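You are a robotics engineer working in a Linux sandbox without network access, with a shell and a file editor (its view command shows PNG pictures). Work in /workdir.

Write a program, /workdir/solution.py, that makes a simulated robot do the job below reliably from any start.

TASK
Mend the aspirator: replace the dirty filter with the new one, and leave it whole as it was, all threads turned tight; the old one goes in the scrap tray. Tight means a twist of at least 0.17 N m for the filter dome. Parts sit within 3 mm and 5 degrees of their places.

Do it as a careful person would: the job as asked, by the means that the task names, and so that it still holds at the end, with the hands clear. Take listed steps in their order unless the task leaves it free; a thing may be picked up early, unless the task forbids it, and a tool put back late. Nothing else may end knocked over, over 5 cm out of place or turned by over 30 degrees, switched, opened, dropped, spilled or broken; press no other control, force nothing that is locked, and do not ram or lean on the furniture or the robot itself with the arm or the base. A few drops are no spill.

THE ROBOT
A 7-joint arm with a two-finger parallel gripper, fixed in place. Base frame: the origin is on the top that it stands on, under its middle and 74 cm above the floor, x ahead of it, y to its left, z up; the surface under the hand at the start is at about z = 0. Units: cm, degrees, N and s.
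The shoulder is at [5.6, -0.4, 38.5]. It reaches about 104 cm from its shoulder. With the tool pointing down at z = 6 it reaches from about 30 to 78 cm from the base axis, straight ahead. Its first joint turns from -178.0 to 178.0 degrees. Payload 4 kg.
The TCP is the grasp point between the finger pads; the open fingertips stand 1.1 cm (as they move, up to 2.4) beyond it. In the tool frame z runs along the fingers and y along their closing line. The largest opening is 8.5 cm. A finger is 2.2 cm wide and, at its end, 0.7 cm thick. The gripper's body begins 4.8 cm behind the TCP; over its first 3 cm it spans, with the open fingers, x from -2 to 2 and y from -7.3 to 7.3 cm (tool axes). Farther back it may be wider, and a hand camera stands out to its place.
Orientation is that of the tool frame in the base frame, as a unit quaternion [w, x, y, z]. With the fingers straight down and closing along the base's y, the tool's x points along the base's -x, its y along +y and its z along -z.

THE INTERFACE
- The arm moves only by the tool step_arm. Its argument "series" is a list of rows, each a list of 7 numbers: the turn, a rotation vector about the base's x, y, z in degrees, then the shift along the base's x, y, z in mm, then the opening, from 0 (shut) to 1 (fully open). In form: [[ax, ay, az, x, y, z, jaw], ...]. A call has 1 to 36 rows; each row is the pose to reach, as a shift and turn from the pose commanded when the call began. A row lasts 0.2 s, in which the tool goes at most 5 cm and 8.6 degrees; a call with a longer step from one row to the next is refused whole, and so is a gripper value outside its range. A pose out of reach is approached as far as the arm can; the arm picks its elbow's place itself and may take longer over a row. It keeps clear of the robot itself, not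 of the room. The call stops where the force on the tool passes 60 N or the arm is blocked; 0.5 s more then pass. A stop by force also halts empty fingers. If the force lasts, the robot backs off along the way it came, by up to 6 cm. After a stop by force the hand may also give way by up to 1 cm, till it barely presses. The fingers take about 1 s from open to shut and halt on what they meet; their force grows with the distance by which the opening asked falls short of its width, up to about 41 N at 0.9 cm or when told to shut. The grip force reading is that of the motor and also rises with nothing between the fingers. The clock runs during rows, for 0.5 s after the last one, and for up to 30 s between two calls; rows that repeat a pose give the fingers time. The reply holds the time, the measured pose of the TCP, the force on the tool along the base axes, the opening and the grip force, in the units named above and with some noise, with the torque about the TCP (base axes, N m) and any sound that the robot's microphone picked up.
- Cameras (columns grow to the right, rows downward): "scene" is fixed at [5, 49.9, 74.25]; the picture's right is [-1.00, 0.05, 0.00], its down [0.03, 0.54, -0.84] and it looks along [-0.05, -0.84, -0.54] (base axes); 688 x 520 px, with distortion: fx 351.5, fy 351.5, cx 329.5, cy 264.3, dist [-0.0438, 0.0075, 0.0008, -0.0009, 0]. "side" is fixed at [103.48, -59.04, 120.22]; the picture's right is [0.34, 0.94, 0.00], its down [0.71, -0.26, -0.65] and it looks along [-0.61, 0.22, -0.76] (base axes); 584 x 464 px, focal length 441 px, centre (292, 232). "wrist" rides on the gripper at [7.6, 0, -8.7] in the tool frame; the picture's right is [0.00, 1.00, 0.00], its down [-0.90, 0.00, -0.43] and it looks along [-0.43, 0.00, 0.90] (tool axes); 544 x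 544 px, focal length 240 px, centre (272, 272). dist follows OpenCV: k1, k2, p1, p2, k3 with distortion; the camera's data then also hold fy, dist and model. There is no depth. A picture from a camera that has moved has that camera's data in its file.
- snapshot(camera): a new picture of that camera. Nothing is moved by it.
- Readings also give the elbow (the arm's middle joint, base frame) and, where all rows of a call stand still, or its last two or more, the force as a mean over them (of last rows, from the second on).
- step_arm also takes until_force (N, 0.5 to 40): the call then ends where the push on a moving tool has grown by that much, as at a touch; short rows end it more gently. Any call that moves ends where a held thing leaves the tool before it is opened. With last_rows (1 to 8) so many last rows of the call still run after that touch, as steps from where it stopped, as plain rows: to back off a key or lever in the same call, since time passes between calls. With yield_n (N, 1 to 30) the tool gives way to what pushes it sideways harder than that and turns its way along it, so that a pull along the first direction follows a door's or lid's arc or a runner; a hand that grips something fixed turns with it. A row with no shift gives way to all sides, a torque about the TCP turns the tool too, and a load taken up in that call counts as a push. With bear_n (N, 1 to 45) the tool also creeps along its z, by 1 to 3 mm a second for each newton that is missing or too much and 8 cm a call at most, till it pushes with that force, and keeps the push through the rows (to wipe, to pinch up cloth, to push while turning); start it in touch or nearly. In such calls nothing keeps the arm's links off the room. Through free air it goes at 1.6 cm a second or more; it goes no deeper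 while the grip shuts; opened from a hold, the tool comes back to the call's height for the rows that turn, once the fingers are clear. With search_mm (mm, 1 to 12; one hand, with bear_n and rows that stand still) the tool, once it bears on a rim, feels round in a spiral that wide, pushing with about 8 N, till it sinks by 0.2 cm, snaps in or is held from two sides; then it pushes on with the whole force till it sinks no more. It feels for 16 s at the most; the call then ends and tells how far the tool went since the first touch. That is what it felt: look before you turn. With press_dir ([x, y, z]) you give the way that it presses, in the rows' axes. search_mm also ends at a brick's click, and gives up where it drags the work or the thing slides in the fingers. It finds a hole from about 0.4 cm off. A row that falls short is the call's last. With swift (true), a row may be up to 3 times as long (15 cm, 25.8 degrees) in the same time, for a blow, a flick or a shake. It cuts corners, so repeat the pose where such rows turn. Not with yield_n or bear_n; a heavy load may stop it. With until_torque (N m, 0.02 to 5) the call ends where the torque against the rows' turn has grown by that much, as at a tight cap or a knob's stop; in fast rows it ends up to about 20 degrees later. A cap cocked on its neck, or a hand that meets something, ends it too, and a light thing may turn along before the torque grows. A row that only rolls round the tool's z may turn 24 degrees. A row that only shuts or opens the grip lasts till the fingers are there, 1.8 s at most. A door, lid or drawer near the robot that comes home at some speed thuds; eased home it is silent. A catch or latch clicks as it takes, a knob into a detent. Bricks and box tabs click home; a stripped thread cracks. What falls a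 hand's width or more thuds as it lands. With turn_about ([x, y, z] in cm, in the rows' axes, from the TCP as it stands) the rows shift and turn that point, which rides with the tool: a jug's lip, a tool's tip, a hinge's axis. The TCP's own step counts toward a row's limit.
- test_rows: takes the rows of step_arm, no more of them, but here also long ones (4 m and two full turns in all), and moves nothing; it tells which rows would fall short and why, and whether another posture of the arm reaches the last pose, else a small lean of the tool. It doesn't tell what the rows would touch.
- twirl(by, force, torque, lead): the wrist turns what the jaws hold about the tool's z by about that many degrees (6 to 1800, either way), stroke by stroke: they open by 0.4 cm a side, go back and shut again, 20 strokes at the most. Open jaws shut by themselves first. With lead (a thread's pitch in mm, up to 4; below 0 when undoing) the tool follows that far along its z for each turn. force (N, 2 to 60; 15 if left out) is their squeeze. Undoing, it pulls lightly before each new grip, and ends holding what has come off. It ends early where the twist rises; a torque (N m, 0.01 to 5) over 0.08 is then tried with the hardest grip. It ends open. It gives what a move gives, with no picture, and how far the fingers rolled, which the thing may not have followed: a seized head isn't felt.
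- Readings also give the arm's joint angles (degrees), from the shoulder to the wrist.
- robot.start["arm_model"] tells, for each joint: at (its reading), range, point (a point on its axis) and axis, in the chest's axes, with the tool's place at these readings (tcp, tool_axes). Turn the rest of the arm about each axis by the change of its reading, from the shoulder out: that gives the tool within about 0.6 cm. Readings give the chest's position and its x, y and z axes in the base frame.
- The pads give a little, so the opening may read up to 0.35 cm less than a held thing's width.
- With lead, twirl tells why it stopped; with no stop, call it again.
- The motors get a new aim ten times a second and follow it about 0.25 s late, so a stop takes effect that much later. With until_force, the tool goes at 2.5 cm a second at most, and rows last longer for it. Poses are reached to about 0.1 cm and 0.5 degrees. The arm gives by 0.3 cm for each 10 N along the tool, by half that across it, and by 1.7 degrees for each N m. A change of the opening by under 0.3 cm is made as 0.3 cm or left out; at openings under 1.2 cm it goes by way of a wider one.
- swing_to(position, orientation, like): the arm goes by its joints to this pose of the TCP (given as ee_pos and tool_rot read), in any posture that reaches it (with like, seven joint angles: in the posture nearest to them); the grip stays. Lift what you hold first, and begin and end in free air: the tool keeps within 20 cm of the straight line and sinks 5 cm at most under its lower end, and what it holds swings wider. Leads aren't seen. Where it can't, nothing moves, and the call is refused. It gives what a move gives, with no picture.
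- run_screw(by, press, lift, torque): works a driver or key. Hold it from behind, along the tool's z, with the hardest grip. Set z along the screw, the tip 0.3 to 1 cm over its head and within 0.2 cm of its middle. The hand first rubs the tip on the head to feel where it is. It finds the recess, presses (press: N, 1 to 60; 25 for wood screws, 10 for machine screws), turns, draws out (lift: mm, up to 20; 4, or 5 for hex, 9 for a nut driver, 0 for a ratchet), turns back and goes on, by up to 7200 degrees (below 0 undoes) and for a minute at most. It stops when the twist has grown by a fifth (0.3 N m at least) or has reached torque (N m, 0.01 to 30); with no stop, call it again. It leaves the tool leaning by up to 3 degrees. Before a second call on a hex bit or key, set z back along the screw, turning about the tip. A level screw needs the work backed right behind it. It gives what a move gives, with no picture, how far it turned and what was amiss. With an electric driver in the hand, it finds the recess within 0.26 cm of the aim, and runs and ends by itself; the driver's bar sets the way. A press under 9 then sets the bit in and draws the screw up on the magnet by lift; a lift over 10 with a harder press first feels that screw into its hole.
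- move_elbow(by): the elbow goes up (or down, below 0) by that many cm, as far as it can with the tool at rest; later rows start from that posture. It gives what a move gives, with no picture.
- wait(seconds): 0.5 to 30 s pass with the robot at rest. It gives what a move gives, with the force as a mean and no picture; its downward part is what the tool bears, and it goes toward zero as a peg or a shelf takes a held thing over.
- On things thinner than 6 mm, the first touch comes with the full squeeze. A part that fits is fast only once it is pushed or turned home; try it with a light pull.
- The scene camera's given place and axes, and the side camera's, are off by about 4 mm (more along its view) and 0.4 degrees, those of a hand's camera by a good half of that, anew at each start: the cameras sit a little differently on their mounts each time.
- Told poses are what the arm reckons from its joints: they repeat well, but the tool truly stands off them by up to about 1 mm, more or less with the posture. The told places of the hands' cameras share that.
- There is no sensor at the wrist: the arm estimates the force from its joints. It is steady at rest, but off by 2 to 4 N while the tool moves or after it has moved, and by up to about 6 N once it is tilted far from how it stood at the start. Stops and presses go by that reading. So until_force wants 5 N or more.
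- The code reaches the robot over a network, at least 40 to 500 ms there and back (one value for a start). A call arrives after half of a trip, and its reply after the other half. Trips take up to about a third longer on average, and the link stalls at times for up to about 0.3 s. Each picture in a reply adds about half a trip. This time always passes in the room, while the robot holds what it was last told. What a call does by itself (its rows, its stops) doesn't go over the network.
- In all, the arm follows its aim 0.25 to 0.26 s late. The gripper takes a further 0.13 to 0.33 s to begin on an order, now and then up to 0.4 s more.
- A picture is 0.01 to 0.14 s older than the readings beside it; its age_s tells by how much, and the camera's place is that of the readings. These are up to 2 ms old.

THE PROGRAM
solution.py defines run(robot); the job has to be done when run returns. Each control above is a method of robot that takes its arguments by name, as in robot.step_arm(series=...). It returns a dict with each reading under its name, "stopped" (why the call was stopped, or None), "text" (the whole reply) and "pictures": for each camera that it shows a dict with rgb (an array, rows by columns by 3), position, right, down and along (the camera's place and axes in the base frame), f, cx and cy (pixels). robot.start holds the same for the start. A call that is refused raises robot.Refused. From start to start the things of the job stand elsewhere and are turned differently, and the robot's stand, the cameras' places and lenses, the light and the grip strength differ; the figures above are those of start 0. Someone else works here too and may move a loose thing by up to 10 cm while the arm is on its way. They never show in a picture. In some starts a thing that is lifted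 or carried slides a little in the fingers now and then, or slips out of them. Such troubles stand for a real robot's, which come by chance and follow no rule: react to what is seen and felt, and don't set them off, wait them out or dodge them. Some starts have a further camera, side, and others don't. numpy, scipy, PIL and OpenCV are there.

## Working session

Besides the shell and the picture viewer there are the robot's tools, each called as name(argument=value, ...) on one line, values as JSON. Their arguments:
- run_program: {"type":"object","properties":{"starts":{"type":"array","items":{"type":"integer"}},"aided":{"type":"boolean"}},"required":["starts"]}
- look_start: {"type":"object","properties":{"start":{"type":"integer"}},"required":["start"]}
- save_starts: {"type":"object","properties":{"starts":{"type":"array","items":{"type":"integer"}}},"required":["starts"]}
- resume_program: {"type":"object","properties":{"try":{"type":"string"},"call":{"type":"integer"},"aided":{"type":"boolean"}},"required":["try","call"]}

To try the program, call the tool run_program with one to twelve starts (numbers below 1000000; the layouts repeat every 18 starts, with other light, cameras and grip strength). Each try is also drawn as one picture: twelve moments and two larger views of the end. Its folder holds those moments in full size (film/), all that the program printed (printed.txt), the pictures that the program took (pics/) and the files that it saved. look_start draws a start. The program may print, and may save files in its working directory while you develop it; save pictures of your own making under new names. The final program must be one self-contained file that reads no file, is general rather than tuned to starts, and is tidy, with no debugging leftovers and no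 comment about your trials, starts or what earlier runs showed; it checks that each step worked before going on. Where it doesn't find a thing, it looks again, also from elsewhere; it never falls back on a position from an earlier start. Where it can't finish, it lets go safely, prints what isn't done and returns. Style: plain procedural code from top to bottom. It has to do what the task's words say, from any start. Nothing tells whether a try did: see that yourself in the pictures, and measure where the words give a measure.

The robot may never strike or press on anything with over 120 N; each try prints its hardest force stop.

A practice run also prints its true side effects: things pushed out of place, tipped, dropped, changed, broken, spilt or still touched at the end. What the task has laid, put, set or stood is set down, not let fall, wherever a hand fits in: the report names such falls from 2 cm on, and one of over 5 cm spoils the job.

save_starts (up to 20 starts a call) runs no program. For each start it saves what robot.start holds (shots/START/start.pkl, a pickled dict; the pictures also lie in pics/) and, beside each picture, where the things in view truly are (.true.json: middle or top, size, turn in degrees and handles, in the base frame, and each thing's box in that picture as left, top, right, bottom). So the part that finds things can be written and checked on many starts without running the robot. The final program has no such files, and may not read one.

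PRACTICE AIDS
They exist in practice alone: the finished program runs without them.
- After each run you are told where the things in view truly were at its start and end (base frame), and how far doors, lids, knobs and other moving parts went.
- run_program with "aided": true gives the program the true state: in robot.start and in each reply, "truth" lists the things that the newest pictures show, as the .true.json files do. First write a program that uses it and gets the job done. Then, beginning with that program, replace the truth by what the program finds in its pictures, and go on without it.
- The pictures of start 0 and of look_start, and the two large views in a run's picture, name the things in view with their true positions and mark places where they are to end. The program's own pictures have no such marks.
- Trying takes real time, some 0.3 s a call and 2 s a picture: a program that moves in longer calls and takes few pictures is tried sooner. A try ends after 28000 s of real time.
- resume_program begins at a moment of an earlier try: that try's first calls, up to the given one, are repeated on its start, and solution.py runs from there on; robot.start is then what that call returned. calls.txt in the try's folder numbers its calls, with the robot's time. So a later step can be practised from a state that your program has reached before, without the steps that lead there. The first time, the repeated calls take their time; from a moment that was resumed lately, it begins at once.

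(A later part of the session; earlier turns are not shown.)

```bash
cd /workdir && ls && wc -l src/*.py && cat build.sh && cat src/00_head.py src/10_motion.py
```

```text
__pycache__
a.png
a.txt
b.png
b.txt
build.sh
dirty.pkl
ds.py
ed.py
ev.py
ex1.py
ex2.py
ex3.py
ex4.py
ex5.py
ex6.py
final_a.py
geo.py
kin.py
lib.py
lint.py
m_scene0.png
m_scene1.png
m_scene2.png
m_side0.png
m_side1.png
m_side2.png
m_wrist0.png
m_wrist1.png
m_wrist2.png
mc.py
mont.py
pics
runs
sh2.sh
shots
show.sh
solution.py
src
src_bak_a
start0
summ.py
t1.py
t10.py
t11.py
t12.py
t13.py
t14.py
t15.py
t16.py
t17.py
t18.py
t19.py
t2.py
t20.py
t21.py
t22.py
t23.py
t24.py
t25.py
t26.py
t27.py
t28.py
t3.py
t4.py
t5.py
t6.py
t7.py
t8.py
t9.py
vs.py
   58 src/00_head.py
  290 src/10_motion.py
  194 src/20_vision.py
  132 src/21_parts.py
  141 src/30_find.py
  205 src/40_handle.py
  231 src/50_job.py
   17 src/dbg_drop.py
   19 src/dbg_drop2.py
   33 src/dbg_post.py
   34 src/dbg_pre.py
   42 src/exp_a.py
   37 src/exp_b.py
   51 src/exp_c.py
   42 src/exp_d.py
   70 src/exp_e.py
   23 src/exp_f.py
 1619 total
#!/bin/bash
# build.sh [final | extra debug files]
cd /workdir
if [ "$1" = final ]; then cat src/[0-9]*.py > solution.py; else cat src/[0-9]*.py src/dbg_pre.py src/dbg_post.py "$@" > solution.py; fi
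python -m py_compile solution.py && wc -l solution.py
python -m pyflakes solution.py 2>/dev/null
"""Replace the aspirator's dirty filter with the new one and screw the dome back on."""
import contextlib
import functools
import itertools

import cv2
import numpy as np
from scipy.ndimage import map_coordinates
from scipy.optimize import least_squares, minimize
from scipy.spatial.transform import Rotation

# Lengths are in cm, angles in degrees, forces in N.
UP = np.array([0.0, 0.0, 1.0])
FINGERS_DOWN = np.diag([1.0, -1.0, -1.0])
SHOULDER = np.array([6.0, 0.0, 38.5])
UPPER_ARM, FOREARM, HAND = 42.1, 31.4, 31.0
FULL_OPENING = 8.5
CAMERA = np.array([7.6, 0.0, -8.6])

# The aspirator's housing: its outline as two rings (half sizes, corner radius, height), and its
# collar, spigot, gauge and hose nipple as drums (x, y, radius, top).
HOUSING = dict(half=(10.0, 6.0), top=5.6, seat=(4.8, 0.0),
               rings=[((10.0, 6.0), 1.9, 1.0), ((9.93, 5.92), 1.8, 5.57)],
               drums=[(4.8, 0.0, 2.3, 7.0), (4.8, 0.0, 0.5, 8.5), (-4.8, 0.3, 2.8, 6.6), (6.3, -6.6, 0.9, 4.0)])
TRAY = dict(half=(6.5, 5.0), top=2.8, floor=0.4, rings=[((5.5, 4.0), 1.3, 0.1), ((6.45, 4.95), 1.5, 2.7)])
LEAFLET = dict(half=(21.0, 9.65), top=26.5, slope=0.577)

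# The three round parts. A part's axis points from its open end to its closed end. Its skin is a
# profile of (radius, height) corners, each with the colour of the surface that leads up to it.
PARTS = {
    "new filter": dict(radius=1.4, half=2.1, hold=1.7, signs=["blue"], skin=[
        (0.0, -2.1, None), (1.4, -2.1, "blue"), (1.4, -1.67, "blue"), (1.4, 1.67, "white"),
        (1.4, 2.1, "blue"), (0.0, 2.1, "blue")]),
    "dirty filter": dict(radius=1.4, half=2.1, hold=1.7, signs=["brown", "slate"], skin=[
        (0.0, -2.1, None), (1.4, -2.1, "slate"), (1.4, -1.67, "slate"), (1.4, 1.67, "brown"),
        (1.4, 2.1, "slate"), (0.0, 2.1, "slate")]),
    "filter dome": dict(radius=2.6, half=3.3, hold=0.9, signs=["teal"], skin=[
        (2.2, -2.1, None), (2.2, -3.3, "teal"), (2.6, -3.3, "teal"), (2.6, -2.1, "teal"), (2.2, -2.1, "teal"),
        (2.55, -2.1, "glass"), (2.55, 2.6, "glass"), (1.9, 3.3, "glass"), (0.0, 3.3, "glass")]),
}
SEATED_Z = 9.1
CRUISE_Z = 17.0
TABLE_TINT = (-0.16, -0.13)  # log of red and of blue over green, under white light
BORE_DARKNESS = 0.25
GOOD_FIT = 0.35
THREAD_PITCH_MM = 4.0
TIGHT_NM = 0.3

state = {}


class Stuck(Exception):
    """The job cannot be carried on."""


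class Lost(Exception):
    """The part named is not where it was thought to be, in the hand or on the table."""


# ---------------------------------------------------------------- geometry

def wrap(angle):
    return (angle + 180.0) % 360.0 - 180.0


def unit(vector):
    return vector / np.linalg.norm(vector)


def level(heading):
    return np.array([np.cos(np.radians(heading)), np.sin(np.radians(heading)), 0.0])


def heading_of(vector):
    return float(np.degrees(np.arctan2(vector[1], vector[0])))


def bearing(point):
    return heading_of(point[:2] - SHOULDER[:2])


def polar(radius, azimuth, z):
    return np.r_[SHOULDER[:2], z] + radius * level(azimuth)


def tool_axes(heading, lean=0.0, roll=0.0):
    """The camera's side faces the heading; a positive lean raises the camera."""
    return Rotation.from_euler("ZXY", [heading, roll, -lean], degrees=True).as_matrix() @ FINGERS_DOWN


def tool_angles(axes):
    heading, roll, pitch = Rotation.from_matrix(axes @ FINGERS_DOWN).as_euler("ZXY", degrees=True)
    return np.array([heading, -pitch, roll])


def to_world(place, points):
    """Points given in the frame of a place (x, y, yaw) on the table."""
    return np.asarray(points, float) @ np.array([level(place[2]), level(place[2] + 90), UP]) + [place[0], place[1], 0]


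def to_local(place, points):
    return (points - [place[0], place[1], 0]) @ np.array([level(place[2]), level(place[2] + 90), UP]).T


def seat():
    return to_world(state["housing"], [*HOUSING["seat"], SEATED_Z])


def on_seat(point):
    return np.linalg.norm((point - seat())[:2]) < 1.0


def fingertip(opening):
    """How far the fingertips stand beyond the TCP."""
    return np.sqrt(5.7 ** 2 - (opening / 2 - 0.63) ** 2) - 3.3


def posture(tcp, axes):
    """Elbow, wrist and the three wrist joints' angles with the elbow up; None if out of reach."""
    wrist = tcp - HAND * axes[:, 2]
    span = np.linalg.norm(wrist - SHOULDER)
    if not 27.0 < span < UPPER_ARM + FOREARM - 0.7:
        return None
    outward, sideways = level(bearing(wrist)), level(bearing(wrist) + 90)
    rise = np.arcsin((wrist - SHOULDER)[2] / span)
    rise += np.arccos((UPPER_ARM ** 2 + span ** 2 - FOREARM ** 2) / (2 * UPPER_ARM * span))
    elbow = SHOULDER + UPPER_ARM * (np.cos(rise) * outward + np.sin(rise) * UP)
    forearm = unit(wrist - elbow)
    hinge = unit(np.cross(forearm, axes[:, 2]) + 1e-9 * sideways)
    hinge *= np.sign(hinge @ sideways)
    swivel = np.degrees(np.arccos(min(1.0, hinge @ sideways)))
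    bend = np.degrees(np.arctan2(np.cross(forearm, axes[:, 2]) @ hinge, forearm @ axes[:, 2]))
    spin = np.degrees(np.arctan2(hinge @ axes[:, 0], -hinge @ axes[:, 1]))
    return elbow, wrist, (swivel, bend, spin)


def hand_spheres(opening):
    """Spheres (x, y, z, radius) in the tool frame that cover the hand and its cameras."""
    pad, tip = opening / 2 + 0.4, fingertip(opening) - 0.4
    groups = [((-0.7, 0.7), (-pad, pad), (tip, tip - 1.2, tip - 2.4), 0.4),
              ((-0.7, 0.7), (-pad - 1.1, pad + 1.1), (tip - 4.6,), 1.3),
              ((0,), (-5.3, -2.7, 0, 2.7, 5.3), (-6.6,), 2.1),
              ((0,), (-1.5, 1.5), (-11.5,), 4.2),
              ((-3.8,), (0,), (-10.5,), 1.8),
              ((7.8,), (0,), (-9.9,), 2.4),
              ((6.2,), (-3, 0, 3), (-15.5,), 2.3),
              ((0,), (0,), (-16, -21, -26), 4.8)]
    return np.array([(*centre, radius) for *grid, radius in groups for centre in itertools.product(*grid)])


def box_distance(points, place, half, top):
    local = to_local(place, points)
    excess = np.c_[np.abs(local[:, :2]) - half, local[:, 2] - top]
    return np.linalg.norm(np.maximum(excess, 0), axis=1) + np.minimum(excess.max(axis=1), 0)


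def drum_distance(points, centre, axis, radius, half):
    along = (points - centre) @ axis
    return np.maximum(np.abs(along) - half, np.linalg.norm(points - centre - np.outer(along, axis), axis=1) - radius)


def obstacle_distance(points, but=()):
    """Distance of each point from the nearest thing that stands on the table."""
    gaps = [box_distance(points, (0, 0, 0), (17.0, 17.0), 14.0)]
    if "table" not in but:
        gaps.append(points[:, 2] - 0.9)
    if "housing" in state:
        local = to_local(state["housing"], points)
        gaps.append(box_distance(points, state["housing"], HOUSING["half"], HOUSING["top"]))
        gaps += [drum_distance(local, [x, y, 0], UP, radius, top) for x, y, radius, top in HOUSING["drums"]]
    if "tray" in state:
        wall = box_distance(points * [1, 1, 0], state["tray"], TRAY["half"], np.inf)
        gaps.append(np.hypot(np.maximum(wall, -wall - 0.6).clip(0), (points[:, 2] - TRAY["top"]).clip(0)))
    if "leaflet" in state:
        local = to_local(state["leaflet"], points)
        face = (LEAFLET["slope"] * local[:, 2] - local[:, 1] - LEAFLET["half"][1]) / np.hypot(1, LEAFLET["slope"])
        gaps.append(np.maximum(box_distance(points, state["leaflet"], LEAFLET["half"], LEAFLET["top"]), face) - 0.7)
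    for name, (centre, axis) in state["parts"].items():
        if name not in but and name != state["held"]:
            gaps.append(drum_distance(points, centre, axis, PARTS[name]["radius"], PARTS[name]["half"]))
    return np.min(gaps, axis=0)


def clearance(tcp, axes, opening, but=()):
    """Smallest gap between the arm, with what it holds, and the things around; -inf if out of reach."""
    arm = posture(tcp, axes)
    if arm is None or abs(arm[2][1]) > 112 or (arm[2][0] > 75 and abs(arm[2][1]) > 7):
        return -np.inf
    spheres = hand_spheres(opening)
    if state["held"]:
        part, (centre, axis) = PARTS[state["held"]], state["in hand"]
        ends = [(*(centre + side * (part["half"] - 0.6 * part["radius"]) * axis), 1.15 * part["radius"])
                for side in (-1, 1)]
        spheres = np.vstack([spheres, ends])
    links = np.vstack([np.linspace(arm[0], arm[1], 5), np.linspace(arm[0], SHOULDER, 5)[1:4]])
    points = np.vstack([spheres[:, :3] @ axes.T + tcp, links])
    radii = np.r_[spheres[:, 3], np.full(len(links), 5.8)]
    return float((obstacle_distance(points, but) - radii).min())


def wrist_at_ease(tcp, axes):
    """Whether the wrist takes this pose well away from its joints' ends."""
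    arm = posture(tcp, axes)
    return arm is not None and arm[2][0] < 65 and arm[2][1] > -102 and abs(arm[2][2]) < 158


# ---------------------------------------------------------------- motion

def note(reply):
    w, x, y, z = reply["tool_rot"]
    state.update(reply=reply, tcp=np.array(reply["ee_pos"], float),
                 axes=Rotation.from_quat([x, y, z, w]).as_matrix())
    name = state["held"]
    if name and (reply["grip_width"] < 2 * PARTS[name]["radius"] - 0.7 or "left the tool" in reply["text"]):
        state["parts"][name], state["held"] = held_pose(), None
        raise Lost(name)
    return reply


def send(poses, **options):
    """Run through poses (tcp, axes) in calls of up to 36 rows; returns the last reply."""
    tcp, axes = state["tcp"], state["axes"]
    for first in range(0, len(poses), 36):
        batch = poses[first:first + 36]
        rows = [[*Rotation.from_matrix(a @ axes.T).as_rotvec(degrees=True), *(10 * (p - tcp)),
                 state["opening"] / FULL_OPENING] for p, a in batch]
        reply = note(state["robot"].step_arm(series=np.round(rows, 4).tolist(), **options))
        if reply["stopped"] or np.linalg.norm(state["tcp"] - batch[-1][0]) > 2.0:
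            break
        tcp, axes = batch[-1]
    return reply


def line(start, goal, step=3.5):
    """Poses on the straight way from one pose to another."""
    turn = Rotation.from_matrix(goal[1] @ start[1].T).as_rotvec(degrees=True)
    count = int(np.ceil(max(np.linalg.norm(goal[0] - start[0]) / step, np.linalg.norm(turn) / 7.5, 1)))
    return [(start[0] + k * (goal[0] - start[0]), Rotation.from_rotvec(k * turn, degrees=True).as_matrix() @ start[1])
            for k in np.arange(1, count + 1) / count]


def arc(*stops):
    """Poses on the way round the arm's base, with the wrist turned the way that its last joint allows."""
    ends = np.array([[bearing(tcp), np.linalg.norm(tcp[:2] - SHOULDER[:2]), tcp[2], *tool_angles(axes)]
                     for tcp, axes in stops])
    ends[:, 3] = wrap(ends[:, 3] - ends[:, 0])
    ends[0, 3] += 360 * round((state["reply"]["joint angles"][6] - ends[0, 3]) / 360)
    poses = []
    for first, last in zip(ends, ends[1:]):
        change = last - first
        length = np.linalg.norm([np.radians(change[0]) * max(first[1], last[1]), change[1], change[2]])
        turn = np.hypot(change[0] + change[3], abs(change[4]) + abs(change[5]))
        count = int(np.ceil(max(length / 3.5, turn / 7.5, 1)))
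        for azimuth, radius, z, spin, lean, roll in np.linspace(first, last, count + 1)[1:]:
            poses.append((polar(radius, azimuth, z), tool_axes(azimuth + spin, lean, roll)))
    return poses


def here():
    return state["tcp"], state["axes"]


def shift(tcp, axes=None, step=3.5, **options):
    return send(line(here(), (tcp, state["axes"] if axes is None else axes), step), **options)


def settle(tcp, axes):
    """Take out what a move has left of its error."""
    for _ in range(2):
        if np.linalg.norm((state["tcp"] - tcp)[:2]) > 0.07:
            send(line(here(), (tcp, axes)) + [(tcp, axes)])


def route(tcp, axes):
    """A short way up, across and down to a pose that keeps clear of everything; long ways pass over loose things.

    Where the arm cannot go across directly, it goes by way of an upright pose that is easy to reach.
    """
    opening = max(state["opening"], state["reply"]["grip_width"])
    cruise = CRUISE_Z if np.linalg.norm((tcp - state["tcp"])[:2]) > 12 else 0.0
    azimuth = (bearing(state["tcp"]) + bearing(tcp)) / 2
    detours = [(0, [])] + [(z, [(polar(56, azimuth, z), tool_axes(azimuth))]) for z in (20, 30, 40)]
    drawn_in = [(polar(62, bearing(end), CRUISE_Z), turn) for end, turn in (here(), (tcp, axes))]
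    detours += [(50, drawn_in[:1] + detours[1][1]), (50, detours[1][1] + drawn_in[1:])]
    lifts = [[(lift + 2 * max(cruise - end[2] - lift, 0), lift) for lift in (0, 3, 6, 10, 14, 19, 25, 32)
              if clearance(end + lift * UP, turn, opening) > -1] for end, turn in (here(), (tcp, axes))]
    ways = sorted(itertools.product(*lifts, detours), key=lambda way: sum(cost for cost, _ in way))
    best = -np.inf, None
    for (_, first), (_, last), (_, via) in ways:
        up, over = (state["tcp"] + first * UP, state["axes"]), (tcp + last * UP, axes)
        sweep = arc(up, *via, over)
        margin = clearance(*up, opening) + 1.0
        for pose in sweep:
            if margin > best[0] + 0.1:
                margin = min(margin, clearance(*pose, opening))
        if margin > best[0] + 0.1:
            best = margin, line(here(), up) * (first > 0) + sweep + line(over, (tcp, axes)) * (last > 0)
        if margin > 2.0:
            break
    if best[0] < 0.3:
        raise Stuck("there is no free way for the arm")
    return best[1]


def travel(tcp, axes):
    """Go to a pose through free air, and make sure of having got there."""
    for _ in range(3):
        send(route(tcp, axes))
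        if state["reply"]["elbow"][2] < posture(tcp, axes)[0][2] - 1.5:
            note(state["robot"].move_elbow(by=30))
        turn = Rotation.from_matrix(axes @ state["axes"].T).magnitude()
        if np.linalg.norm(state["tcp"] - tcp) < 0.6 and np.degrees(turn) < 3:
            return
    raise Stuck("the arm does not get to where it has to go")


def set_opening(opening):
    state["opening"] = min(opening, FULL_OPENING)
    return send([here()] * 2)


def held_pose():
    centre, axis = state["in hand"]
    return state["tcp"] + state["axes"] @ centre, state["axes"] @ axis


def let_go():
    name, state["held"] = state["held"], None
    state["parts"][name] = settled(name, *held_pose())
    set_opening(state["reply"]["grip_width"] + 1.9)


def rise(distance):
    return shift(state["tcp"] + distance * UP)


def lower_to_touch(distance, force=5.0):
    """Go down slowly by at most this far; tells whether something was touched."""
    return bool(shift(state["tcp"] - distance * UP, step=0.12, until_force=force)["stopped"])


def clicks(reply):
    return "snap" in reply["text"] or "click" in reply["text"]


def bear(force, rows=8, **options):
    """Push straight down with this force; tells whether a click was heard."""
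    return clicks(send([here()] * rows, bear_n=force, press_dir=[0, 0, -1], **options))
```

```bash
cd /workdir && cat src/20_vision.py src/21_parts.py
```

```text
# ---------------------------------------------------------------- pictures

def ramp(values, low, high):
    return np.clip((values - low) / (high - low), 0.0, 1.0)


def project(view, points):
    """Pixels of points, allowing for the measured error of the camera's mount."""
    turn = Rotation.from_rotvec(view["axes"] @ state["mount"][3:], degrees=True).as_matrix()
    rays = (points - eye(view)) @ turn @ np.array([view["right"], view["down"], view["along"]]).T
    return view["f"] * rays[..., :2] / np.maximum(rays[..., 2:], 1e-3) + [view["cx"] - 0.5, view["cy"] - 0.5]


def eye(view):
    return view["position"] + view["axes"] @ state["mount"][:3]


def sample(image, pixels):
    """An image's values at any array of pixels; 0 outside of it."""
    return map_coordinates(image, [pixels[..., 1], pixels[..., 0]], order=1)


def hand_mask(view):
    """1 where the picture shows the room, 0 where the hand is in the way."""
    mask = np.ones(view["rgb"].shape[:2], np.float32)
    gap, tip = view["opening"] / 2, fingertip(view["opening"])
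    for side in (-1, 1):
        outline = [(1.25, gap - 0.1, tip + 0.2), (1.25, gap + 1.0, tip + 0.2), (1.4, gap + 1.7, tip - 2.5),
                   (2.1, gap + 3.2, tip - 5.0), (2.1, gap - 0.1, tip - 5.0)]
        corners = np.array([(x * front, y * side, z) for x, y, z in outline for front in (-1, 1)])
        pixels = project(view, corners @ view["axes"].T + view["tcp"])
        cv2.fillConvexPoly(mask, cv2.convexHull(np.int32(np.round(pixels))), 0.0)
    mask[int(project(view, view["tcp"] + view["axes"] @ [2.0, 0, -4.2])[1]):] = 0.0
    return mask


def read_colours(view):
    """Maps from -1 (is not) to 1 (is) for each colour, judged against the table's; 0 where unseen."""
    light = np.log(cv2.GaussianBlur(view["rgb"].astype(np.float32), (0, 0), 0.6) + 8.0)
    tint = light[..., [0, 2]] - light[..., [1]]
    seen = hand_mask(view)
    green = (tint.sum(axis=2) < -0.16) & (tint[..., 0] < 0) & (light[..., 1] > 4.2) & (seen > 0)
    if green.sum() > 20000:
        state.setdefault("table tint", np.median(tint[green], axis=0))
    table_tint = state.get("table tint", TABLE_TINT)
    near = (np.linalg.norm(tint - table_tint, axis=2) < 0.06) & (seen > 0)
    tint -= np.median(tint[near], axis=0) if near.sum() > 5000 else table_tint
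    red, blue = tint[..., 0], tint[..., 1]
    bright = light[..., 1] - np.median(light[..., 1][near if near.sum() > 5000 else seen > 0])
    shares = dict(
        table=ramp(np.hypot(red, blue), 0.14, 0.04),
        thing=ramp(np.hypot(red, blue), 0.04, 0.14),
        white=np.maximum(np.minimum(ramp(np.hypot(red - 0.16, blue - 0.11), 0.17, 0.07), ramp(bright, -1.5, -1.1)),
                         ramp(view["rgb"].min(axis=2).astype(float), 225, 245)),
        blue=np.minimum(ramp(blue - red, 0.1, 0.5), ramp(blue, 0.14, 0.28)),
        teal=np.minimum(ramp(blue - red, 0.08, 0.24), ramp(blue, 0.34, 0.24)),
        glass=np.maximum(ramp(blue - red, 0.01, 0.06), 0.6 * (view["rgb"][..., 2] > 252)),
        slate=np.minimum(ramp(blue - red, 0.05, 0.25), ramp(bright, 0.2, -0.1)),
        brown=np.minimum(ramp(red - blue, 0.15, 0.45), ramp(bright, -0.05, -0.4)))
    view.update({name: np.float32((2 * share - 1) * seen) for name, share in shares.items()}, bright=bright, seen=seen)
    return view


def look():
    picture = state["robot"].snapshot(camera="wrist")["pictures"]["wrist"]
    view = {key: np.asarray(value) for key, value in picture.items()}
    return read_colours(dict(view, tcp=state["tcp"], axes=state["axes"], opening=state["reply"]["grip_width"]))


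# ---------------------------------------------------------------- the things that stand still

def rounded(half, radius, z, count=7):
    """Points round a rectangle with round corners."""
    inner = np.array(half) - radius
    return np.array([np.r_[np.sign(level(quarter + 45)[:2]) * inner, z] + radius * level(quarter + turn)
                     for quarter in (0, 90, 180, 270) for turn in np.linspace(0, 90, count)])


def patch(xs, ys, zs):
    return np.array(list(itertools.product(xs, ys, zs)), float)


def frame(half, z):
    """Points along the four sides of a rectangle."""
    steps = np.linspace(-0.8, 0.8, 7)
    return np.vstack([patch(half[0] * steps, (-half[1], half[1]), [z]),
                      patch((-half[0], half[0]), half[1] * steps, [z])])


def best_place(view, marks, places):
    """The place (x, y, yaw) at which the marks (points, colour) best have their colours, and how well they do."""
    nearby = patch(*[np.linspace(-1, 1, 5)] * 3) * [1.5, 1.5, 8.0]
    for scale in (1.0, 0.5, 0.25, 0.0):
        cos, sin = np.cos(np.radians(places[:, 2:])), np.sin(np.radians(places[:, 2:]))
        scores, in_sight = np.zeros((2, len(places)))
        for points, colour in marks:
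            x, y, z = points.T
            spots = [places[:, :1] + cos * x - sin * y, places[:, 1:2] + sin * x + cos * y, z + 0 * cos]
            pixels = project(view, np.stack(spots, axis=-1))
            scores += sample(view[colour], pixels).mean(axis=1)
            in_sight += 0.3 + 0.7 * sample(view["seen"], pixels).mean(axis=1)
        best = np.argmax(scores)
        places = places[best] + scale * nearby
    return places[0], scores[best] / in_sight[best]


def within_reach(step, z):
    spots = patch(np.arange(-90, 96, step), np.arange(-90, 90, step), [z])
    return spots[np.abs(np.linalg.norm(spots[:, :2] - SHOULDER[:2], axis=1) - 55) < 35]


def white_places(view, z):
    """Places, turned every way, wherever the picture shows white."""
    spots = within_reach(1.5, z)
    spots = spots[sample(view["white"], project(view, spots)) > 0]
    return np.array([(x, y, yaw) for x, y, _ in spots for yaw in range(0, 180, 15)] or [(0.0, 0.0, 0.0)])


def spot_housing(view):
    """The housing's rough place, with its x toward the dome, which is darker than the gauge."""
    top = HOUSING["top"]
    marks = [(np.vstack([frame((9.0, 5.0), top), patch((-6, -3, 0, 3, 6), (-3.5, 3.5), [top])]), "white"),
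             (frame((11.2, 7.2), top), "table")]
    place, score = best_place(view, marks, white_places(view, top))
    ends = [to_world(place, patch(side * np.arange(3.8, 6, 0.5), (-1, 0, 1), (7, 9, 11))) for side in (1, -1)]
    shades = [sample(view["bright"], project(view, end)).mean() for end in ends]
    return place + [0, 0, 180 * (shades[0] > shades[1])], score


def spot_tray(view):
    top = TRAY["top"]
    marks = [(patch(np.linspace(-4.5, 4.5, 6), np.linspace(-3, 3, 4), [TRAY["floor"]]), "white"),
             (frame((6.0, 4.5), top), "thing"), (frame((7.3, 5.8), top), "table")]
    places = white_places(view, top)
    apart = box_distance(places * [1, 1, 0], state["housing"], HOUSING["half"], 1) > 2
    return best_place(view, marks, places[apart] if apart.any() else places)


def on_face(xs, zs):
    """Points of the leaflet's leaning face."""
    return np.array([(x, LEAFLET["slope"] * z - LEAFLET["half"][1], z) for x in xs for z in zs])


def spot_leaflet(view):
    along = np.arange(-20, 21, 2.5)
    marks = [(np.vstack([on_face(along, (0.7, 4)), on_face((-20.2, 20.2), range(1, 26, 2))]), "white"),
             (np.vstack([on_face(along, [0.0]) - [0, 1, 0], on_face((-22, 22), range(1, 14, 2))]), "table")]
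    behind = patch(np.arange(-24, 25, 2), np.arange(14, 40, 1.5), np.arange(-40, 41, 5))
    places = np.c_[to_world(state["housing"], behind)[:, :2], state["housing"][2] + behind[:, 2]]
    return best_place(view, marks, places)


def outline(view, shape, place):
    return project(view, to_world(place, np.vstack([rounded(*ring) for ring in shape["rings"]])))


def table_edges(view, expected, reach):
    """Pixels and outward normals where a thing meets the table, sought this far from its expected outline."""
    hull = cv2.convexHull(np.float32(expected))[:, 0].astype(float)
    sides = np.roll(hull, -1, axis=0) - hull
    lengths = np.linalg.norm(sides, axis=1)
    stations = np.linspace(0, lengths.sum(), 200, endpoint=False)
    side = np.searchsorted(np.cumsum(lengths), stations, side="right")
    along = sides[side] / lengths[side, None]
    pixels = hull[side] + along * (stations - (np.cumsum(lengths) - lengths)[side])[:, None]
    normals = along[:, ::-1] * [1, -1]
    offsets = np.arange(-reach, reach + 0.1, 0.5)
    profiles = sample(view["table"], pixels[:, None] + normals[:, None] * offsets[:, None])
    clean = (profiles[:, 0] < -0.8) & (profiles[:, -1] > 0.8)
    return (pixels - normals * 0.25 * profiles.sum(axis=1, keepdims=True))[clean], normals[clean]


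def fit_outline(views, shape, place, calibrate=False):
    """The exact place of the housing or the tray, and the share of its shorter sides that was found there.

    With calibrate, views from several sides also give the error of the camera's mount.
    """
    def misfit(guess, edges):
        if calibrate:
            state["mount"] = guess[4:]
        gaps = [(normals @ outline(view, shape, guess[:3]).T).max(axis=1) + guess[3] - (normals * pixels).sum(axis=1)
                for view, (pixels, normals) in zip(views, edges)]
        return np.concatenate([*gaps, (guess - start) * stiffness[:len(guess)]])

    guess = start = np.r_[place, 1.0, np.zeros(6 if calibrate else 0)]
    stiffness = np.array([0.01, 0.01, 0.01, 1, 5, 5, 5, 40, 40, 40])
    for reach in (12, 7, 4):
        edges = [table_edges(view, outline(view, shape, guess[:3]), reach) for view in views]
        guess = least_squares(misfit, guess, args=(edges,), loss="soft_l1", f_scale=0.5).x
    normals = np.vstack([normals for _, normals in edges])
    normals = normals[np.abs(misfit(guess, edges)[:len(normals)]) < 1.0]
    return guess[:3], np.linalg.eigvalsh(normals.T @ normals)[0] / (75 * len(views))


# ---------------------------------------------------------------- the round parts

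@functools.lru_cache
def skin(name):
    """For each colour of a part: points on its surface, and their outward normals times their areas."""
    patches = {}
    around = np.array([level(angle) for angle in np.arange(0, 360, 7.5)])
    corners = PARTS[name]["skin"]
    for (r0, z0, _), (r1, z1, colour) in zip(corners, corners[1:]):
        count = int(np.ceil(np.hypot(r1 - r0, z1 - z0) / 0.12))
        for share in (np.arange(count) + 0.5) / count:
            radius, z = r0 + share * (r1 - r0), z0 + share * (z1 - z0)
            normals = ((z1 - z0) * around - (r1 - r0) * UP) * radius / count
            patches.setdefault(colour, []).append(np.c_[radius * around + z * UP, normals])
    return {colour: np.hsplit(np.vstack(rings), 2) for colour, rings in patches.items()}


def across(axis):
    """Two unit vectors square to an axis and to each other."""
    first = unit(np.cross(axis, np.eye(3)[np.argmin(np.abs(axis))]))
    return np.array([first, np.cross(axis, first)])


def circle(axis):
    """Unit vectors all round an axis."""
    return np.array([level(angle)[:2] for angle in range(0, 360, 15)]) @ across(axis)


def likeness(views, name, centre, axis):
    """The solid angle over which the pictures agree with a part in this pose, and its share of what is in sight."""
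    basis = np.vstack([across(axis), axis])
    agreed, in_sight = 0.0, 1e-9
    for view in views:
        for colour, (points, normals) in skin(name).items():
            rays = basis @ (eye(view) - centre) - points
            angles = (normals * rays).sum(axis=1) / np.linalg.norm(rays, axis=1) ** 3
            pixels = project(view, centre + points[angles > 0] @ basis)
            agreed += angles[angles > 0] @ sample(view[colour], pixels)
            in_sight += angles[angles > 0] @ (0.3 + 0.7 * sample(view["seen"], pixels))
    return agreed, agreed / in_sight


def fit_part(views, name, centre, axis, shifts=np.eye(3), turns=None):
    """The best centre and axis near the given ones, and how well they fit; it may shift and turn only as told."""
    turns = across(axis) if turns is None else np.reshape(turns, (-1, 3))

    def pose(change):
        turn = Rotation.from_rotvec(0.4 * change[len(shifts):] @ turns)
        return centre + change[:len(shifts)] @ shifts, turn.apply(axis)

    change = np.zeros(len(shifts) + len(turns))
    for size in (0.5, 0.15):
        simplex = np.vstack([change, change + size * np.eye(len(change))])
        change = minimize(lambda trial: -likeness(views, name, *pose(trial))[0], change, method="Nelder-Mead",
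                          options=dict(initial_simplex=simplex, xatol=0.01, fatol=1.0, maxfev=300)).x
    return (*pose(change), likeness(views, name, *pose(change))[1])


def rest_height(name, axis):
    """Height of a part's centre over its lowest point."""
    return PARTS[name]["half"] * abs(axis[2]) + PARTS[name]["radius"] * np.linalg.norm(axis[:2])


def settled(name, centre, axis):
    """The pose into which a part tips when it is let go on a level surface."""
    rest = UP * np.sign(axis[2]) if abs(axis[2]) > 0.83 else unit(axis * [1, 1, 0])
    return centre + (rest_height(name, rest) - rest_height(name, axis)) * UP, rest


def likely_spots(view, name):
    """Where the picture shows a part's telling colours, the strongest first, leaving out prints and other parts."""
    part = PARTS[name]
    room = np.zeros_like(view["seen"])
    table = cv2.findNonZero(cv2.erode(np.uint8(view["table"] > 0.9), np.ones((9, 9))))
    if table is not None:
        cv2.fillConvexPoly(room, cv2.convexHull(table), 1.0)
    prints = [to_world(state["housing"], patch((-9, 9), (-6.3, -5.7), (0, 5.6)))] * (name != "new filter")
    if "leaflet" in state:
        prints += [to_world(state["leaflet"], on_face((x, x + 7), (z, z + 5)))
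                   for x in range(-21, 21, 7) for z in range(1, 26, 5)]
    for other, (centre, axis) in state["parts"].items():
        if other != name and not on_seat(centre):
            rim = (PARTS[other]["radius"] + 0.6) * circle(axis)
            prints.append(np.vstack([centre + rim + end * (PARTS[other]["half"] + 0.6) * axis for end in (-1, 1)]))
    for corners in prints:
        if ((corners - eye(view)) @ view["along"]).min() > 2:
            cv2.fillConvexPoly(room, cv2.convexHull(np.int32(project(view, corners))), 0.0)
    shown = np.max([view[colour] + view["seen"] for colour in part["signs"]], axis=0) / 2
    strength = cv2.GaussianBlur(room * ramp(shown, 0.15, 0.7), (0, 0), view["f"] * 2.1 / eye(view)[2])
    spots = within_reach(0.7, part["radius"] + 0.4)
    spots[box_distance(spots, state["housing"], HOUSING["half"], HOUSING["top"]) < 0, 2] += HOUSING["top"]
    values = sample(strength, project(view, spots))
    found = []
    while len(found) < 4 and values.max() > 0.012:
        found.append(spots[np.argmax(values)])
        values[np.linalg.norm((spots - found[-1])[:, :2], axis=1) < 7] = 0
    return found


def guess_part(view, name, spot):
    """Try a part standing on either end and lying every way round a spot; returns the fits that are good."""
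    part = PARTS[name]
    floor = spot[2] - part["radius"]
    lying = [level(yaw) for yaw in range(0, 360 if name == "filter dome" else 180, 20)]
    fits = []
    for axes, count, tries in (([UP], 11, 1), ([-UP], 11, 1), (lying, 5, 2)):
        steps = np.linspace(-1, 1, count) * part["half"]
        poses = [(np.r_[spot[:2] + step[:2], floor + rest_height(name, axis)], axis)
                 for axis in axes for step in patch(steps, steps, [0])]
        poses.sort(key=lambda pose: -likeness([view], name, *pose)[0])
        fits += [fit_part([view], name, *pose) for pose in poses[:tries]]
    return [fit for fit in fits if fit[2] > GOOD_FIT and -2.5 < fit[0][2] - rest_height(name, fit[1]) - floor < 3.5]


def best_fit(views, name, fits):
    """The fit that explains the most of the pictures, and the most closely."""
    return max(fits, key=lambda fit: fit[2] * likeness(views, name, *fit[:2])[0])


def bore_darkness(views, centre, axis):
    """How much darker than its rim the middle of the filter's end at +axis is, in the view that best faces it.

    An end that no view faces gets the value that lies between a bore's and a closed end's.
    """
    end = centre + PARTS["new filter"]["half"] * axis
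    view = max(views, key=lambda view: unit(eye(view) - end) @ axis)
    if unit(eye(view) - end) @ axis < 0.25:
        return BORE_DARKNESS
    shade = [np.median(sample(view["bright"], project(view, end + radius * circle(axis)))) for radius in (0.25, 0.95)]
    return shade[1] - shade[0]
```

```bash
cd /workdir && cat src/30_find.py src/40_handle.py
```

```text
# ---------------------------------------------------------------- looking round

def overview(point):
    """A picture from high above a point, or from as near to that as the arm gets."""
    azimuth, radius = bearing(point), np.linalg.norm(point[:2] - SHOULDER[:2])
    tcp = polar(np.clip(radius, 38, 61), azimuth, 40)
    if np.linalg.norm(tcp - state["tcp"]) > 6 or state.get("overview", {}).get("tcp") is not state["tcp"]:
        travel(tcp, tool_axes(azimuth, 12))
        state["overview"] = look()
    return state["overview"]


def round_housing():
    """Overviews from above the housing and then from points all round it."""
    for offset in ((0, 0), (0, -16), (20, 0), (-20, 0), (0, 0), (28, -18), (-28, -18), (0, 10), (0, -32)):
        yield overview(to_world(state["housing"], [*offset, 0]))


def look_at(target, way):
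    """A close picture of a point from one side, or None where the camera cannot get there."""
    spin_now = wrap(tool_angles(state["axes"])[0] - bearing(state["tcp"]))
    turns = sorted(itertools.product(range(-150, 151, 15), (0, 12, -12, 24, 36)),
                   key=lambda turn: abs(turn[0] - spin_now) + abs(turn[1]))
    for distance, (spin, lean) in itertools.product((19, 24, 30), turns):
        axes = tool_axes(bearing(target) + spin, lean)
        tcp = target + distance * way - axes @ CAMERA
        x, y, z = -way @ axes
        if (-0.36 < x / z < 0.1 and abs(y / z) < 0.65 and tcp[2] > target[2] + 7 and wrist_at_ease(tcp, axes)
                and clearance(tcp, axes, FULL_OPENING) > 2.5):
            travel(tcp, axes)
            return look()
    return None


def move_housing(place):
    """Note the housing's place; what sits on its seat goes with it."""
    old_seat = seat() if "housing" in state else None
    state["housing"] = place
    for name, (centre, axis) in state["parts"].items():
        if np.linalg.norm((centre - old_seat)[:2]) < 0.6:
            state["parts"][name] = centre + seat() - old_seat, axis


def find_housing():
    """Sweep the table from above until the housing shows; returns a picture from right over it."""
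    start = state["housing"] if "housing" in state else polar(52, np.clip(bearing(state["tcp"]), -45, 45), 0)
    sweep = [polar(52, azimuth, 0) for azimuth in range(-90, 91, 30)]
    sweep.sort(key=lambda point: np.linalg.norm(point[:2] - start[:2]))
    for point in [start] + sweep:
        view = overview(point)
        place, score = spot_housing(view)
        if score > 0.3 and np.linalg.norm((place - point)[:2]) > 6:
            view = overview(place)
            place, score = spot_housing(view)
        if score > 0.8:
            place, share = fit_outline([view], HOUSING, place)
            if share > 0.35:
                turned = "housing" in state and abs(wrap(place[2] - state["housing"][2])) > 90
                move_housing(place + [0, 0, 180 * turned])
                return view
    raise Stuck("the aspirator is nowhere to be seen")


def find_tray():
    for view in round_housing():
        place, score = spot_tray(view)
        if score > 0.75:
            place, share = fit_outline([view], TRAY, place)
            if share > 0.4:
                state["tray"] = place
                return
    raise Stuck("the scrap tray is nowhere to be seen")


def find_leaflet():
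    """The leaflet stands behind the aspirator, in the arm's way."""
    best = 0.5
    for view in itertools.islice(round_housing(), 4):
        place, score = spot_leaflet(view)
        if score > best:
            state["leaflet"], best = place, score
        if best > 0.7:
            return


def check_housing(view):
    """Measure the housing's place anew in a close picture; tells whether it has stayed where it was."""
    place, share = fit_outline([view], HOUSING, state["housing"])
    if share > 0.2:
        move_housing(place)
        return True
    find_housing()
    return False


def check_tray(view):
    """Measure the tray's place anew in a close picture; tells whether it has stayed where it was."""
    before = state["tray"]
    place, share = fit_outline([view], TRAY, before)
    if share > 0.25:
        state["tray"] = place
    else:
        find_tray()
    return share > 0.25 and np.linalg.norm((place - before)[:2]) < 1.0


def inspect(name, spot):
    """Look closely round a spot, from above and from two sides; the part's centre and axis, or None."""
    view = look_at(spot, UP)
    near = [other for other in likely_spots(view, name) if np.linalg.norm(other - spot) < 11] if view else []
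    fits = [fit for other in near[:2] for fit in guess_part(view, name, other)]
    if not fits:
        return None
    centre, axis, _ = best_fit([view], name, fits)
    way = level(heading_of(axis) if abs(axis[2]) < 0.8 else bearing(centre) + 90)
    views = [view] + [other for side in (-0.6, 0.6) if (other := look_at(centre, unit(UP + side * way)))]
    fits = [fit_part(views, name, *fit[:2]) for fit in fits]
    fits = [fit for fit in fits if fit[2] > GOOD_FIT and -0.7 < fit[0][2] - rest_height(name, fit[1]) < SEATED_Z]
    if not fits:
        return None
    centre, axis, _ = best_fit(views, name, fits)
    if name == "new filter" and bore_darkness(views, centre, axis) > bore_darkness(views, centre, -axis):
        axis = -axis
    if name == "dirty filter" and axis[2] < 0:
        axis = -axis
    return centre, axis


def find(name):
    """A part's centre and axis; if they are not known, it is sought all round."""
    if name in state["parts"]:
        return state["parts"][name]
    set_opening(FULL_OPENING)
    for view in round_housing():
        for spot in likely_spots(view, name)[:3]:
            if pose := inspect(name, spot):
                state["parts"][name] = pose
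                return pose
    raise Stuck(f"the {name} is nowhere to be seen")


# ---------------------------------------------------------------- taking and setting down

def spins():
    """Turns of the camera's side away from straight outward, the least first."""
    return sorted(range(-150, 151, 15), key=abs)


def breadth(name, axis, axes):
    """A part's width between the fingers once they have turned it square, and its width as it lies."""
    part, along = PARTS[name], min(abs(axis @ axes[:, 1]), 1.0)
    as_it_lies = 2 * (part["half"] * along + part["radius"] * np.sqrt(1 - along ** 2))
    return 2 * part["half" if along > 0.7 else "radius"], as_it_lies


def lying_grasp(name, centre, axes, width, opening):
    """The TCP that takes a lying part as deeply as the surface under it allows, or None."""
    radius = PARTS[name]["radius"]
    spheres = np.vstack([hand_spheres(width), hand_spheres(opening)])
    for bite in np.arange(0.4 + 0.3 * radius, 0.25, -0.1):
        tcp = centre - (fingertip(width) - bite) * axes[:, 2]
        if (tcp[2] + spheres[:, :3] @ axes[2] - spheres[:, 3]).min() > centre[2] - radius + 0.2:
            return tcp
    return None


def grasps(name, centre, axis):
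    """Free ways (tcp, axes, opening) to take a part: first those from which it can be stood up, last the skew ones."""
    standing = abs(axis[2]) > 0.8
    if standing:
        leans = (0, 15, 30) if axis[2] > 0 else (-22, 0, 15, 30)
        ways = [(tool_axes(bearing(centre) + spin, lean), 0, play)
                for play in (1.7, 0.9) for lean in leans for spin in spins()]
    else:
        turns = [(0, np.degrees(np.arcsin(axis[2])) - 22)] * (name != "dirty filter")
        turns += [(turn, lean) for pair in ((0, 180), (90, -90)) for lean in (0, 15, 30, -15) for turn in pair]
        ways = ((tool_axes(heading_of(axis) + turn + skew, lean, roll), slide, play)
                for skews, rolls, slides, play in (((0,), (0, -8, 8), (0,), 1.5),
                                                   ((0, -12, 12, -24, 24), (0, -10, 10, -20, 20), (0, -1, 1), 0.7))
                for turn, lean in turns for skew, roll, slide in itertools.product(skews, rolls, slides)
                if not (slide and turn % 180))
    for axes, slide, play in ways:
        width, as_it_lies = breadth(name, axis, axes)
        opening = min(as_it_lies + play, FULL_OPENING)
        tcp = (centre - PARTS[name]["hold"] * axes[:, 2] if standing
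               else lying_grasp(name, centre + slide * axis, axes, width, opening))
        if tcp is not None and opening > as_it_lies + 0.6 and all(
                wrist_at_ease(tcp + step, axes) and clearance(tcp + step, axes, opening, (name, "table")) > 0.13 * play
                for step in (0, -3 * axes[:, 2], -6 * axes[:, 2], 3 * UP)):
            yield tcp, axes, opening


def upright_lean(axis):
    """The tool's lean at which an axis, given in the tool frame, points up."""
    return np.degrees(np.arctan2(axis[0], -axis[2])) if abs(axis[1]) < 0.5 else 180.0


def hover(name):
    """Bring the open hand over a part and measure its place from there; returns the grasp."""
    centre, axis = find(name)
    grasp = next(grasps(name, centre, axis), None)
    if grasp is None:
        raise Stuck(f"the hand cannot get at the {name}")
    tcp, axes, state["opening"] = grasp
    travel(tcp - 6 * axes[:, 2], axes)
    view = look()
    seen, _, fit = fit_part([view], name, centre, axis, np.eye(3)[:2], [])
    if fit < GOOD_FIT or np.linalg.norm(seen - centre) > 1.0:
        raise Lost(name)
    if name == "new filter" and axis[2] > 0.8 and bore_darkness([view], seen, axis) > BORE_DARKNESS:
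        raise Lost(name)
    state["parts"][name] = seen, axis
    return tcp + seen - centre, axes


def reach_for(name, tcp, axes):
    """Put the open fingers round a part without pressing on anything."""
    start = here()
    if not shift(tcp, axes, step=0.5, until_force=12)["stopped"]:
        settle(tcp, axes)
    elif np.linalg.norm(state["tcp"] - tcp) < 0.7:
        rise(0.3)
    else:
        shift(*start)
        raise Lost(name)


def hold(name, centre, axis):
    state.update({"held": name, "in hand": (state["axes"].T @ (centre - state["tcp"]), state["axes"].T @ axis)})


def grip(name):
    """Shut the fingers on a part, where they have to stop at its width; returns its centre and axis."""
    (centre, axis), opening, closing = state["parts"][name], state["opening"], state["axes"][:, 1]
    width, as_it_lies = breadth(name, axis, state["axes"])
    gripped = set_opening(width - 1.2)["grip_width"]
    if not width - 0.45 < gripped < as_it_lies + 0.45:
        set_opening(opening)
        shift(state["tcp"] - 6 * state["axes"][:, 2])
        raise Lost(name)
    if gripped < width + 0.3:
        along = axis @ closing
        axis = unit(axis - along * closing) if abs(along) < 0.7 else np.sign(along) * closing
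    return centre - ((centre - state["tcp"]) @ closing) * closing, axis


def lift(distance, limit=30):
    """Draw the held part slowly up; if it pulls the aspirator along, set it back and let go."""
    name, start = state["held"], state["tcp"]
    reply = shift(start + distance * UP, step=0.25, until_force=limit)
    if reply["stopped"] or reply["force"][2] < -12:
        shift(start, step=0.25)
        let_go()
        rise(6)
        raise Lost(name)


def take(name):
    """Grip a part and lift it a little."""
    reach_for(name, *hover(name))
    hold(name, *grip(name))
    lift(3)


def check_hold(view):
    """Allow for a slide of the held part down the fingers, if the picture shows one."""
    centre, axis = held_pose()
    seen, _, fit = fit_part([view], state["held"], centre, axis, UP[None], [])
    if fit > GOOD_FIT and abs(seen[2] - centre[2]) > 0.55:
        hold(state["held"], seen, axis)


def resting_poses(spot, leans, turns):
    """Free poses in which the held part rests on a spot."""
    name, (centre, axis) = state["held"], state["in hand"]
    opening = state["reply"]["grip_width"] + 1.9
    for lean, spin in itertools.product(leans, turns):
        axes = tool_axes(bearing(spot) + spin, lean)
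        tcp = spot + rest_height(name, axes @ axis) * UP - axes @ centre
        if all(wrist_at_ease(tcp + z * UP, axes) and clearance(tcp + z * UP, axes, opening, ("table",)) > 0.6
               for z in (0, 4, 8)):
            yield tcp, axes


def free_spots():
    """Bare spots of the table in front of the leaflet, those with the shortest ways first."""
    view = state["overview"]
    spots = np.array([polar(radius, bearing(seat()) + turn, 0)
                      for radius in range(40, 69, 3) for turn in range(-72, 73, 3)])
    disc = np.array([radius * level(angle) for radius in (0, 2.5, 5, 7) for angle in range(0, 360, 20)])
    free = sample(view["table"], project(view, spots[:, None] + disc)).mean(axis=1) > 0.93
    free &= obstacle_distance(spots + 2 * UP, ("table",)) > 7.5
    if "leaflet" in state:
        free &= to_local(state["leaflet"], spots)[:, 1] < -LEAFLET["half"][1] - 5
    ways = np.linalg.norm(spots - seat(), axis=1) + 1.2 * np.linalg.norm(spots - state["tcp"], axis=1)
    return spots[free][np.argsort(ways[free])]


def aside_pose():
    """Where to set the held part down: upright if the hand can lean so far, else lying so that it can next time."""
    name, (centre, axis) = state["held"], state["in hand"]
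    leans = [wrap(upright_lean(axis) + turn) for turn in (0, -90, 90)] if abs(axis[1]) < 0.5 else [0]
    lean = min(leans, key=lambda lean: max(-38 - lean, lean - 72, 0))
    for spot in free_spots():
        for tcp, axes in resting_poses(spot, [np.clip(lean, -38, 72)], [0] if lean > 40 else spins()):
            rest = settled(name, tcp + axes @ centre, axes @ axis)
            following = next(grasps(name, *rest), None)
            if following and (rest[1][2] < 0 or -1 < upright_lean(following[1].T @ rest[1]) < 72):
                return tcp, axes
    raise Stuck(f"there is no free place for the {name}")


def set_down(tcp):
    """Lower the held part until it rests, with the TCP at about this point, and let go."""
    name = state["held"]
    shift(tcp + 1.5 * UP, step=0.4, until_force=10)
    for force in (5, 8):
        if lower_to_touch(3.0, force) and state["tcp"][2] < tcp[2] + 0.4:
            break
    slid = np.clip(state["tcp"][2] - tcp[2], -1.5, 1.5)
    let_go()
    centre, axis = state["parts"][name]
    state["parts"][name] = centre - slid * UP, axis
    rise(7)


def put_aside():
    tcp, axes = aside_pose()
    travel(tcp + 4 * UP, axes)
    set_down(tcp)


def stand_up(name):
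    """Have a part stand on its open end where the hand can take it from straight above."""
    for _ in range(6):
        if state["held"] is None:
            centre, axis = find(name)
            grasp = next(grasps(name, centre, axis), None)
            if grasp and axis[2] > 0.97 and grasp[1][2, 2] < -0.999 and centre[2] < PARTS[name]["half"] + 1.3:
                state["parts"][name] = centre, UP
                return
            take(name)
        put_aside()
    raise Stuck(f"the {name} does not stand up")
```

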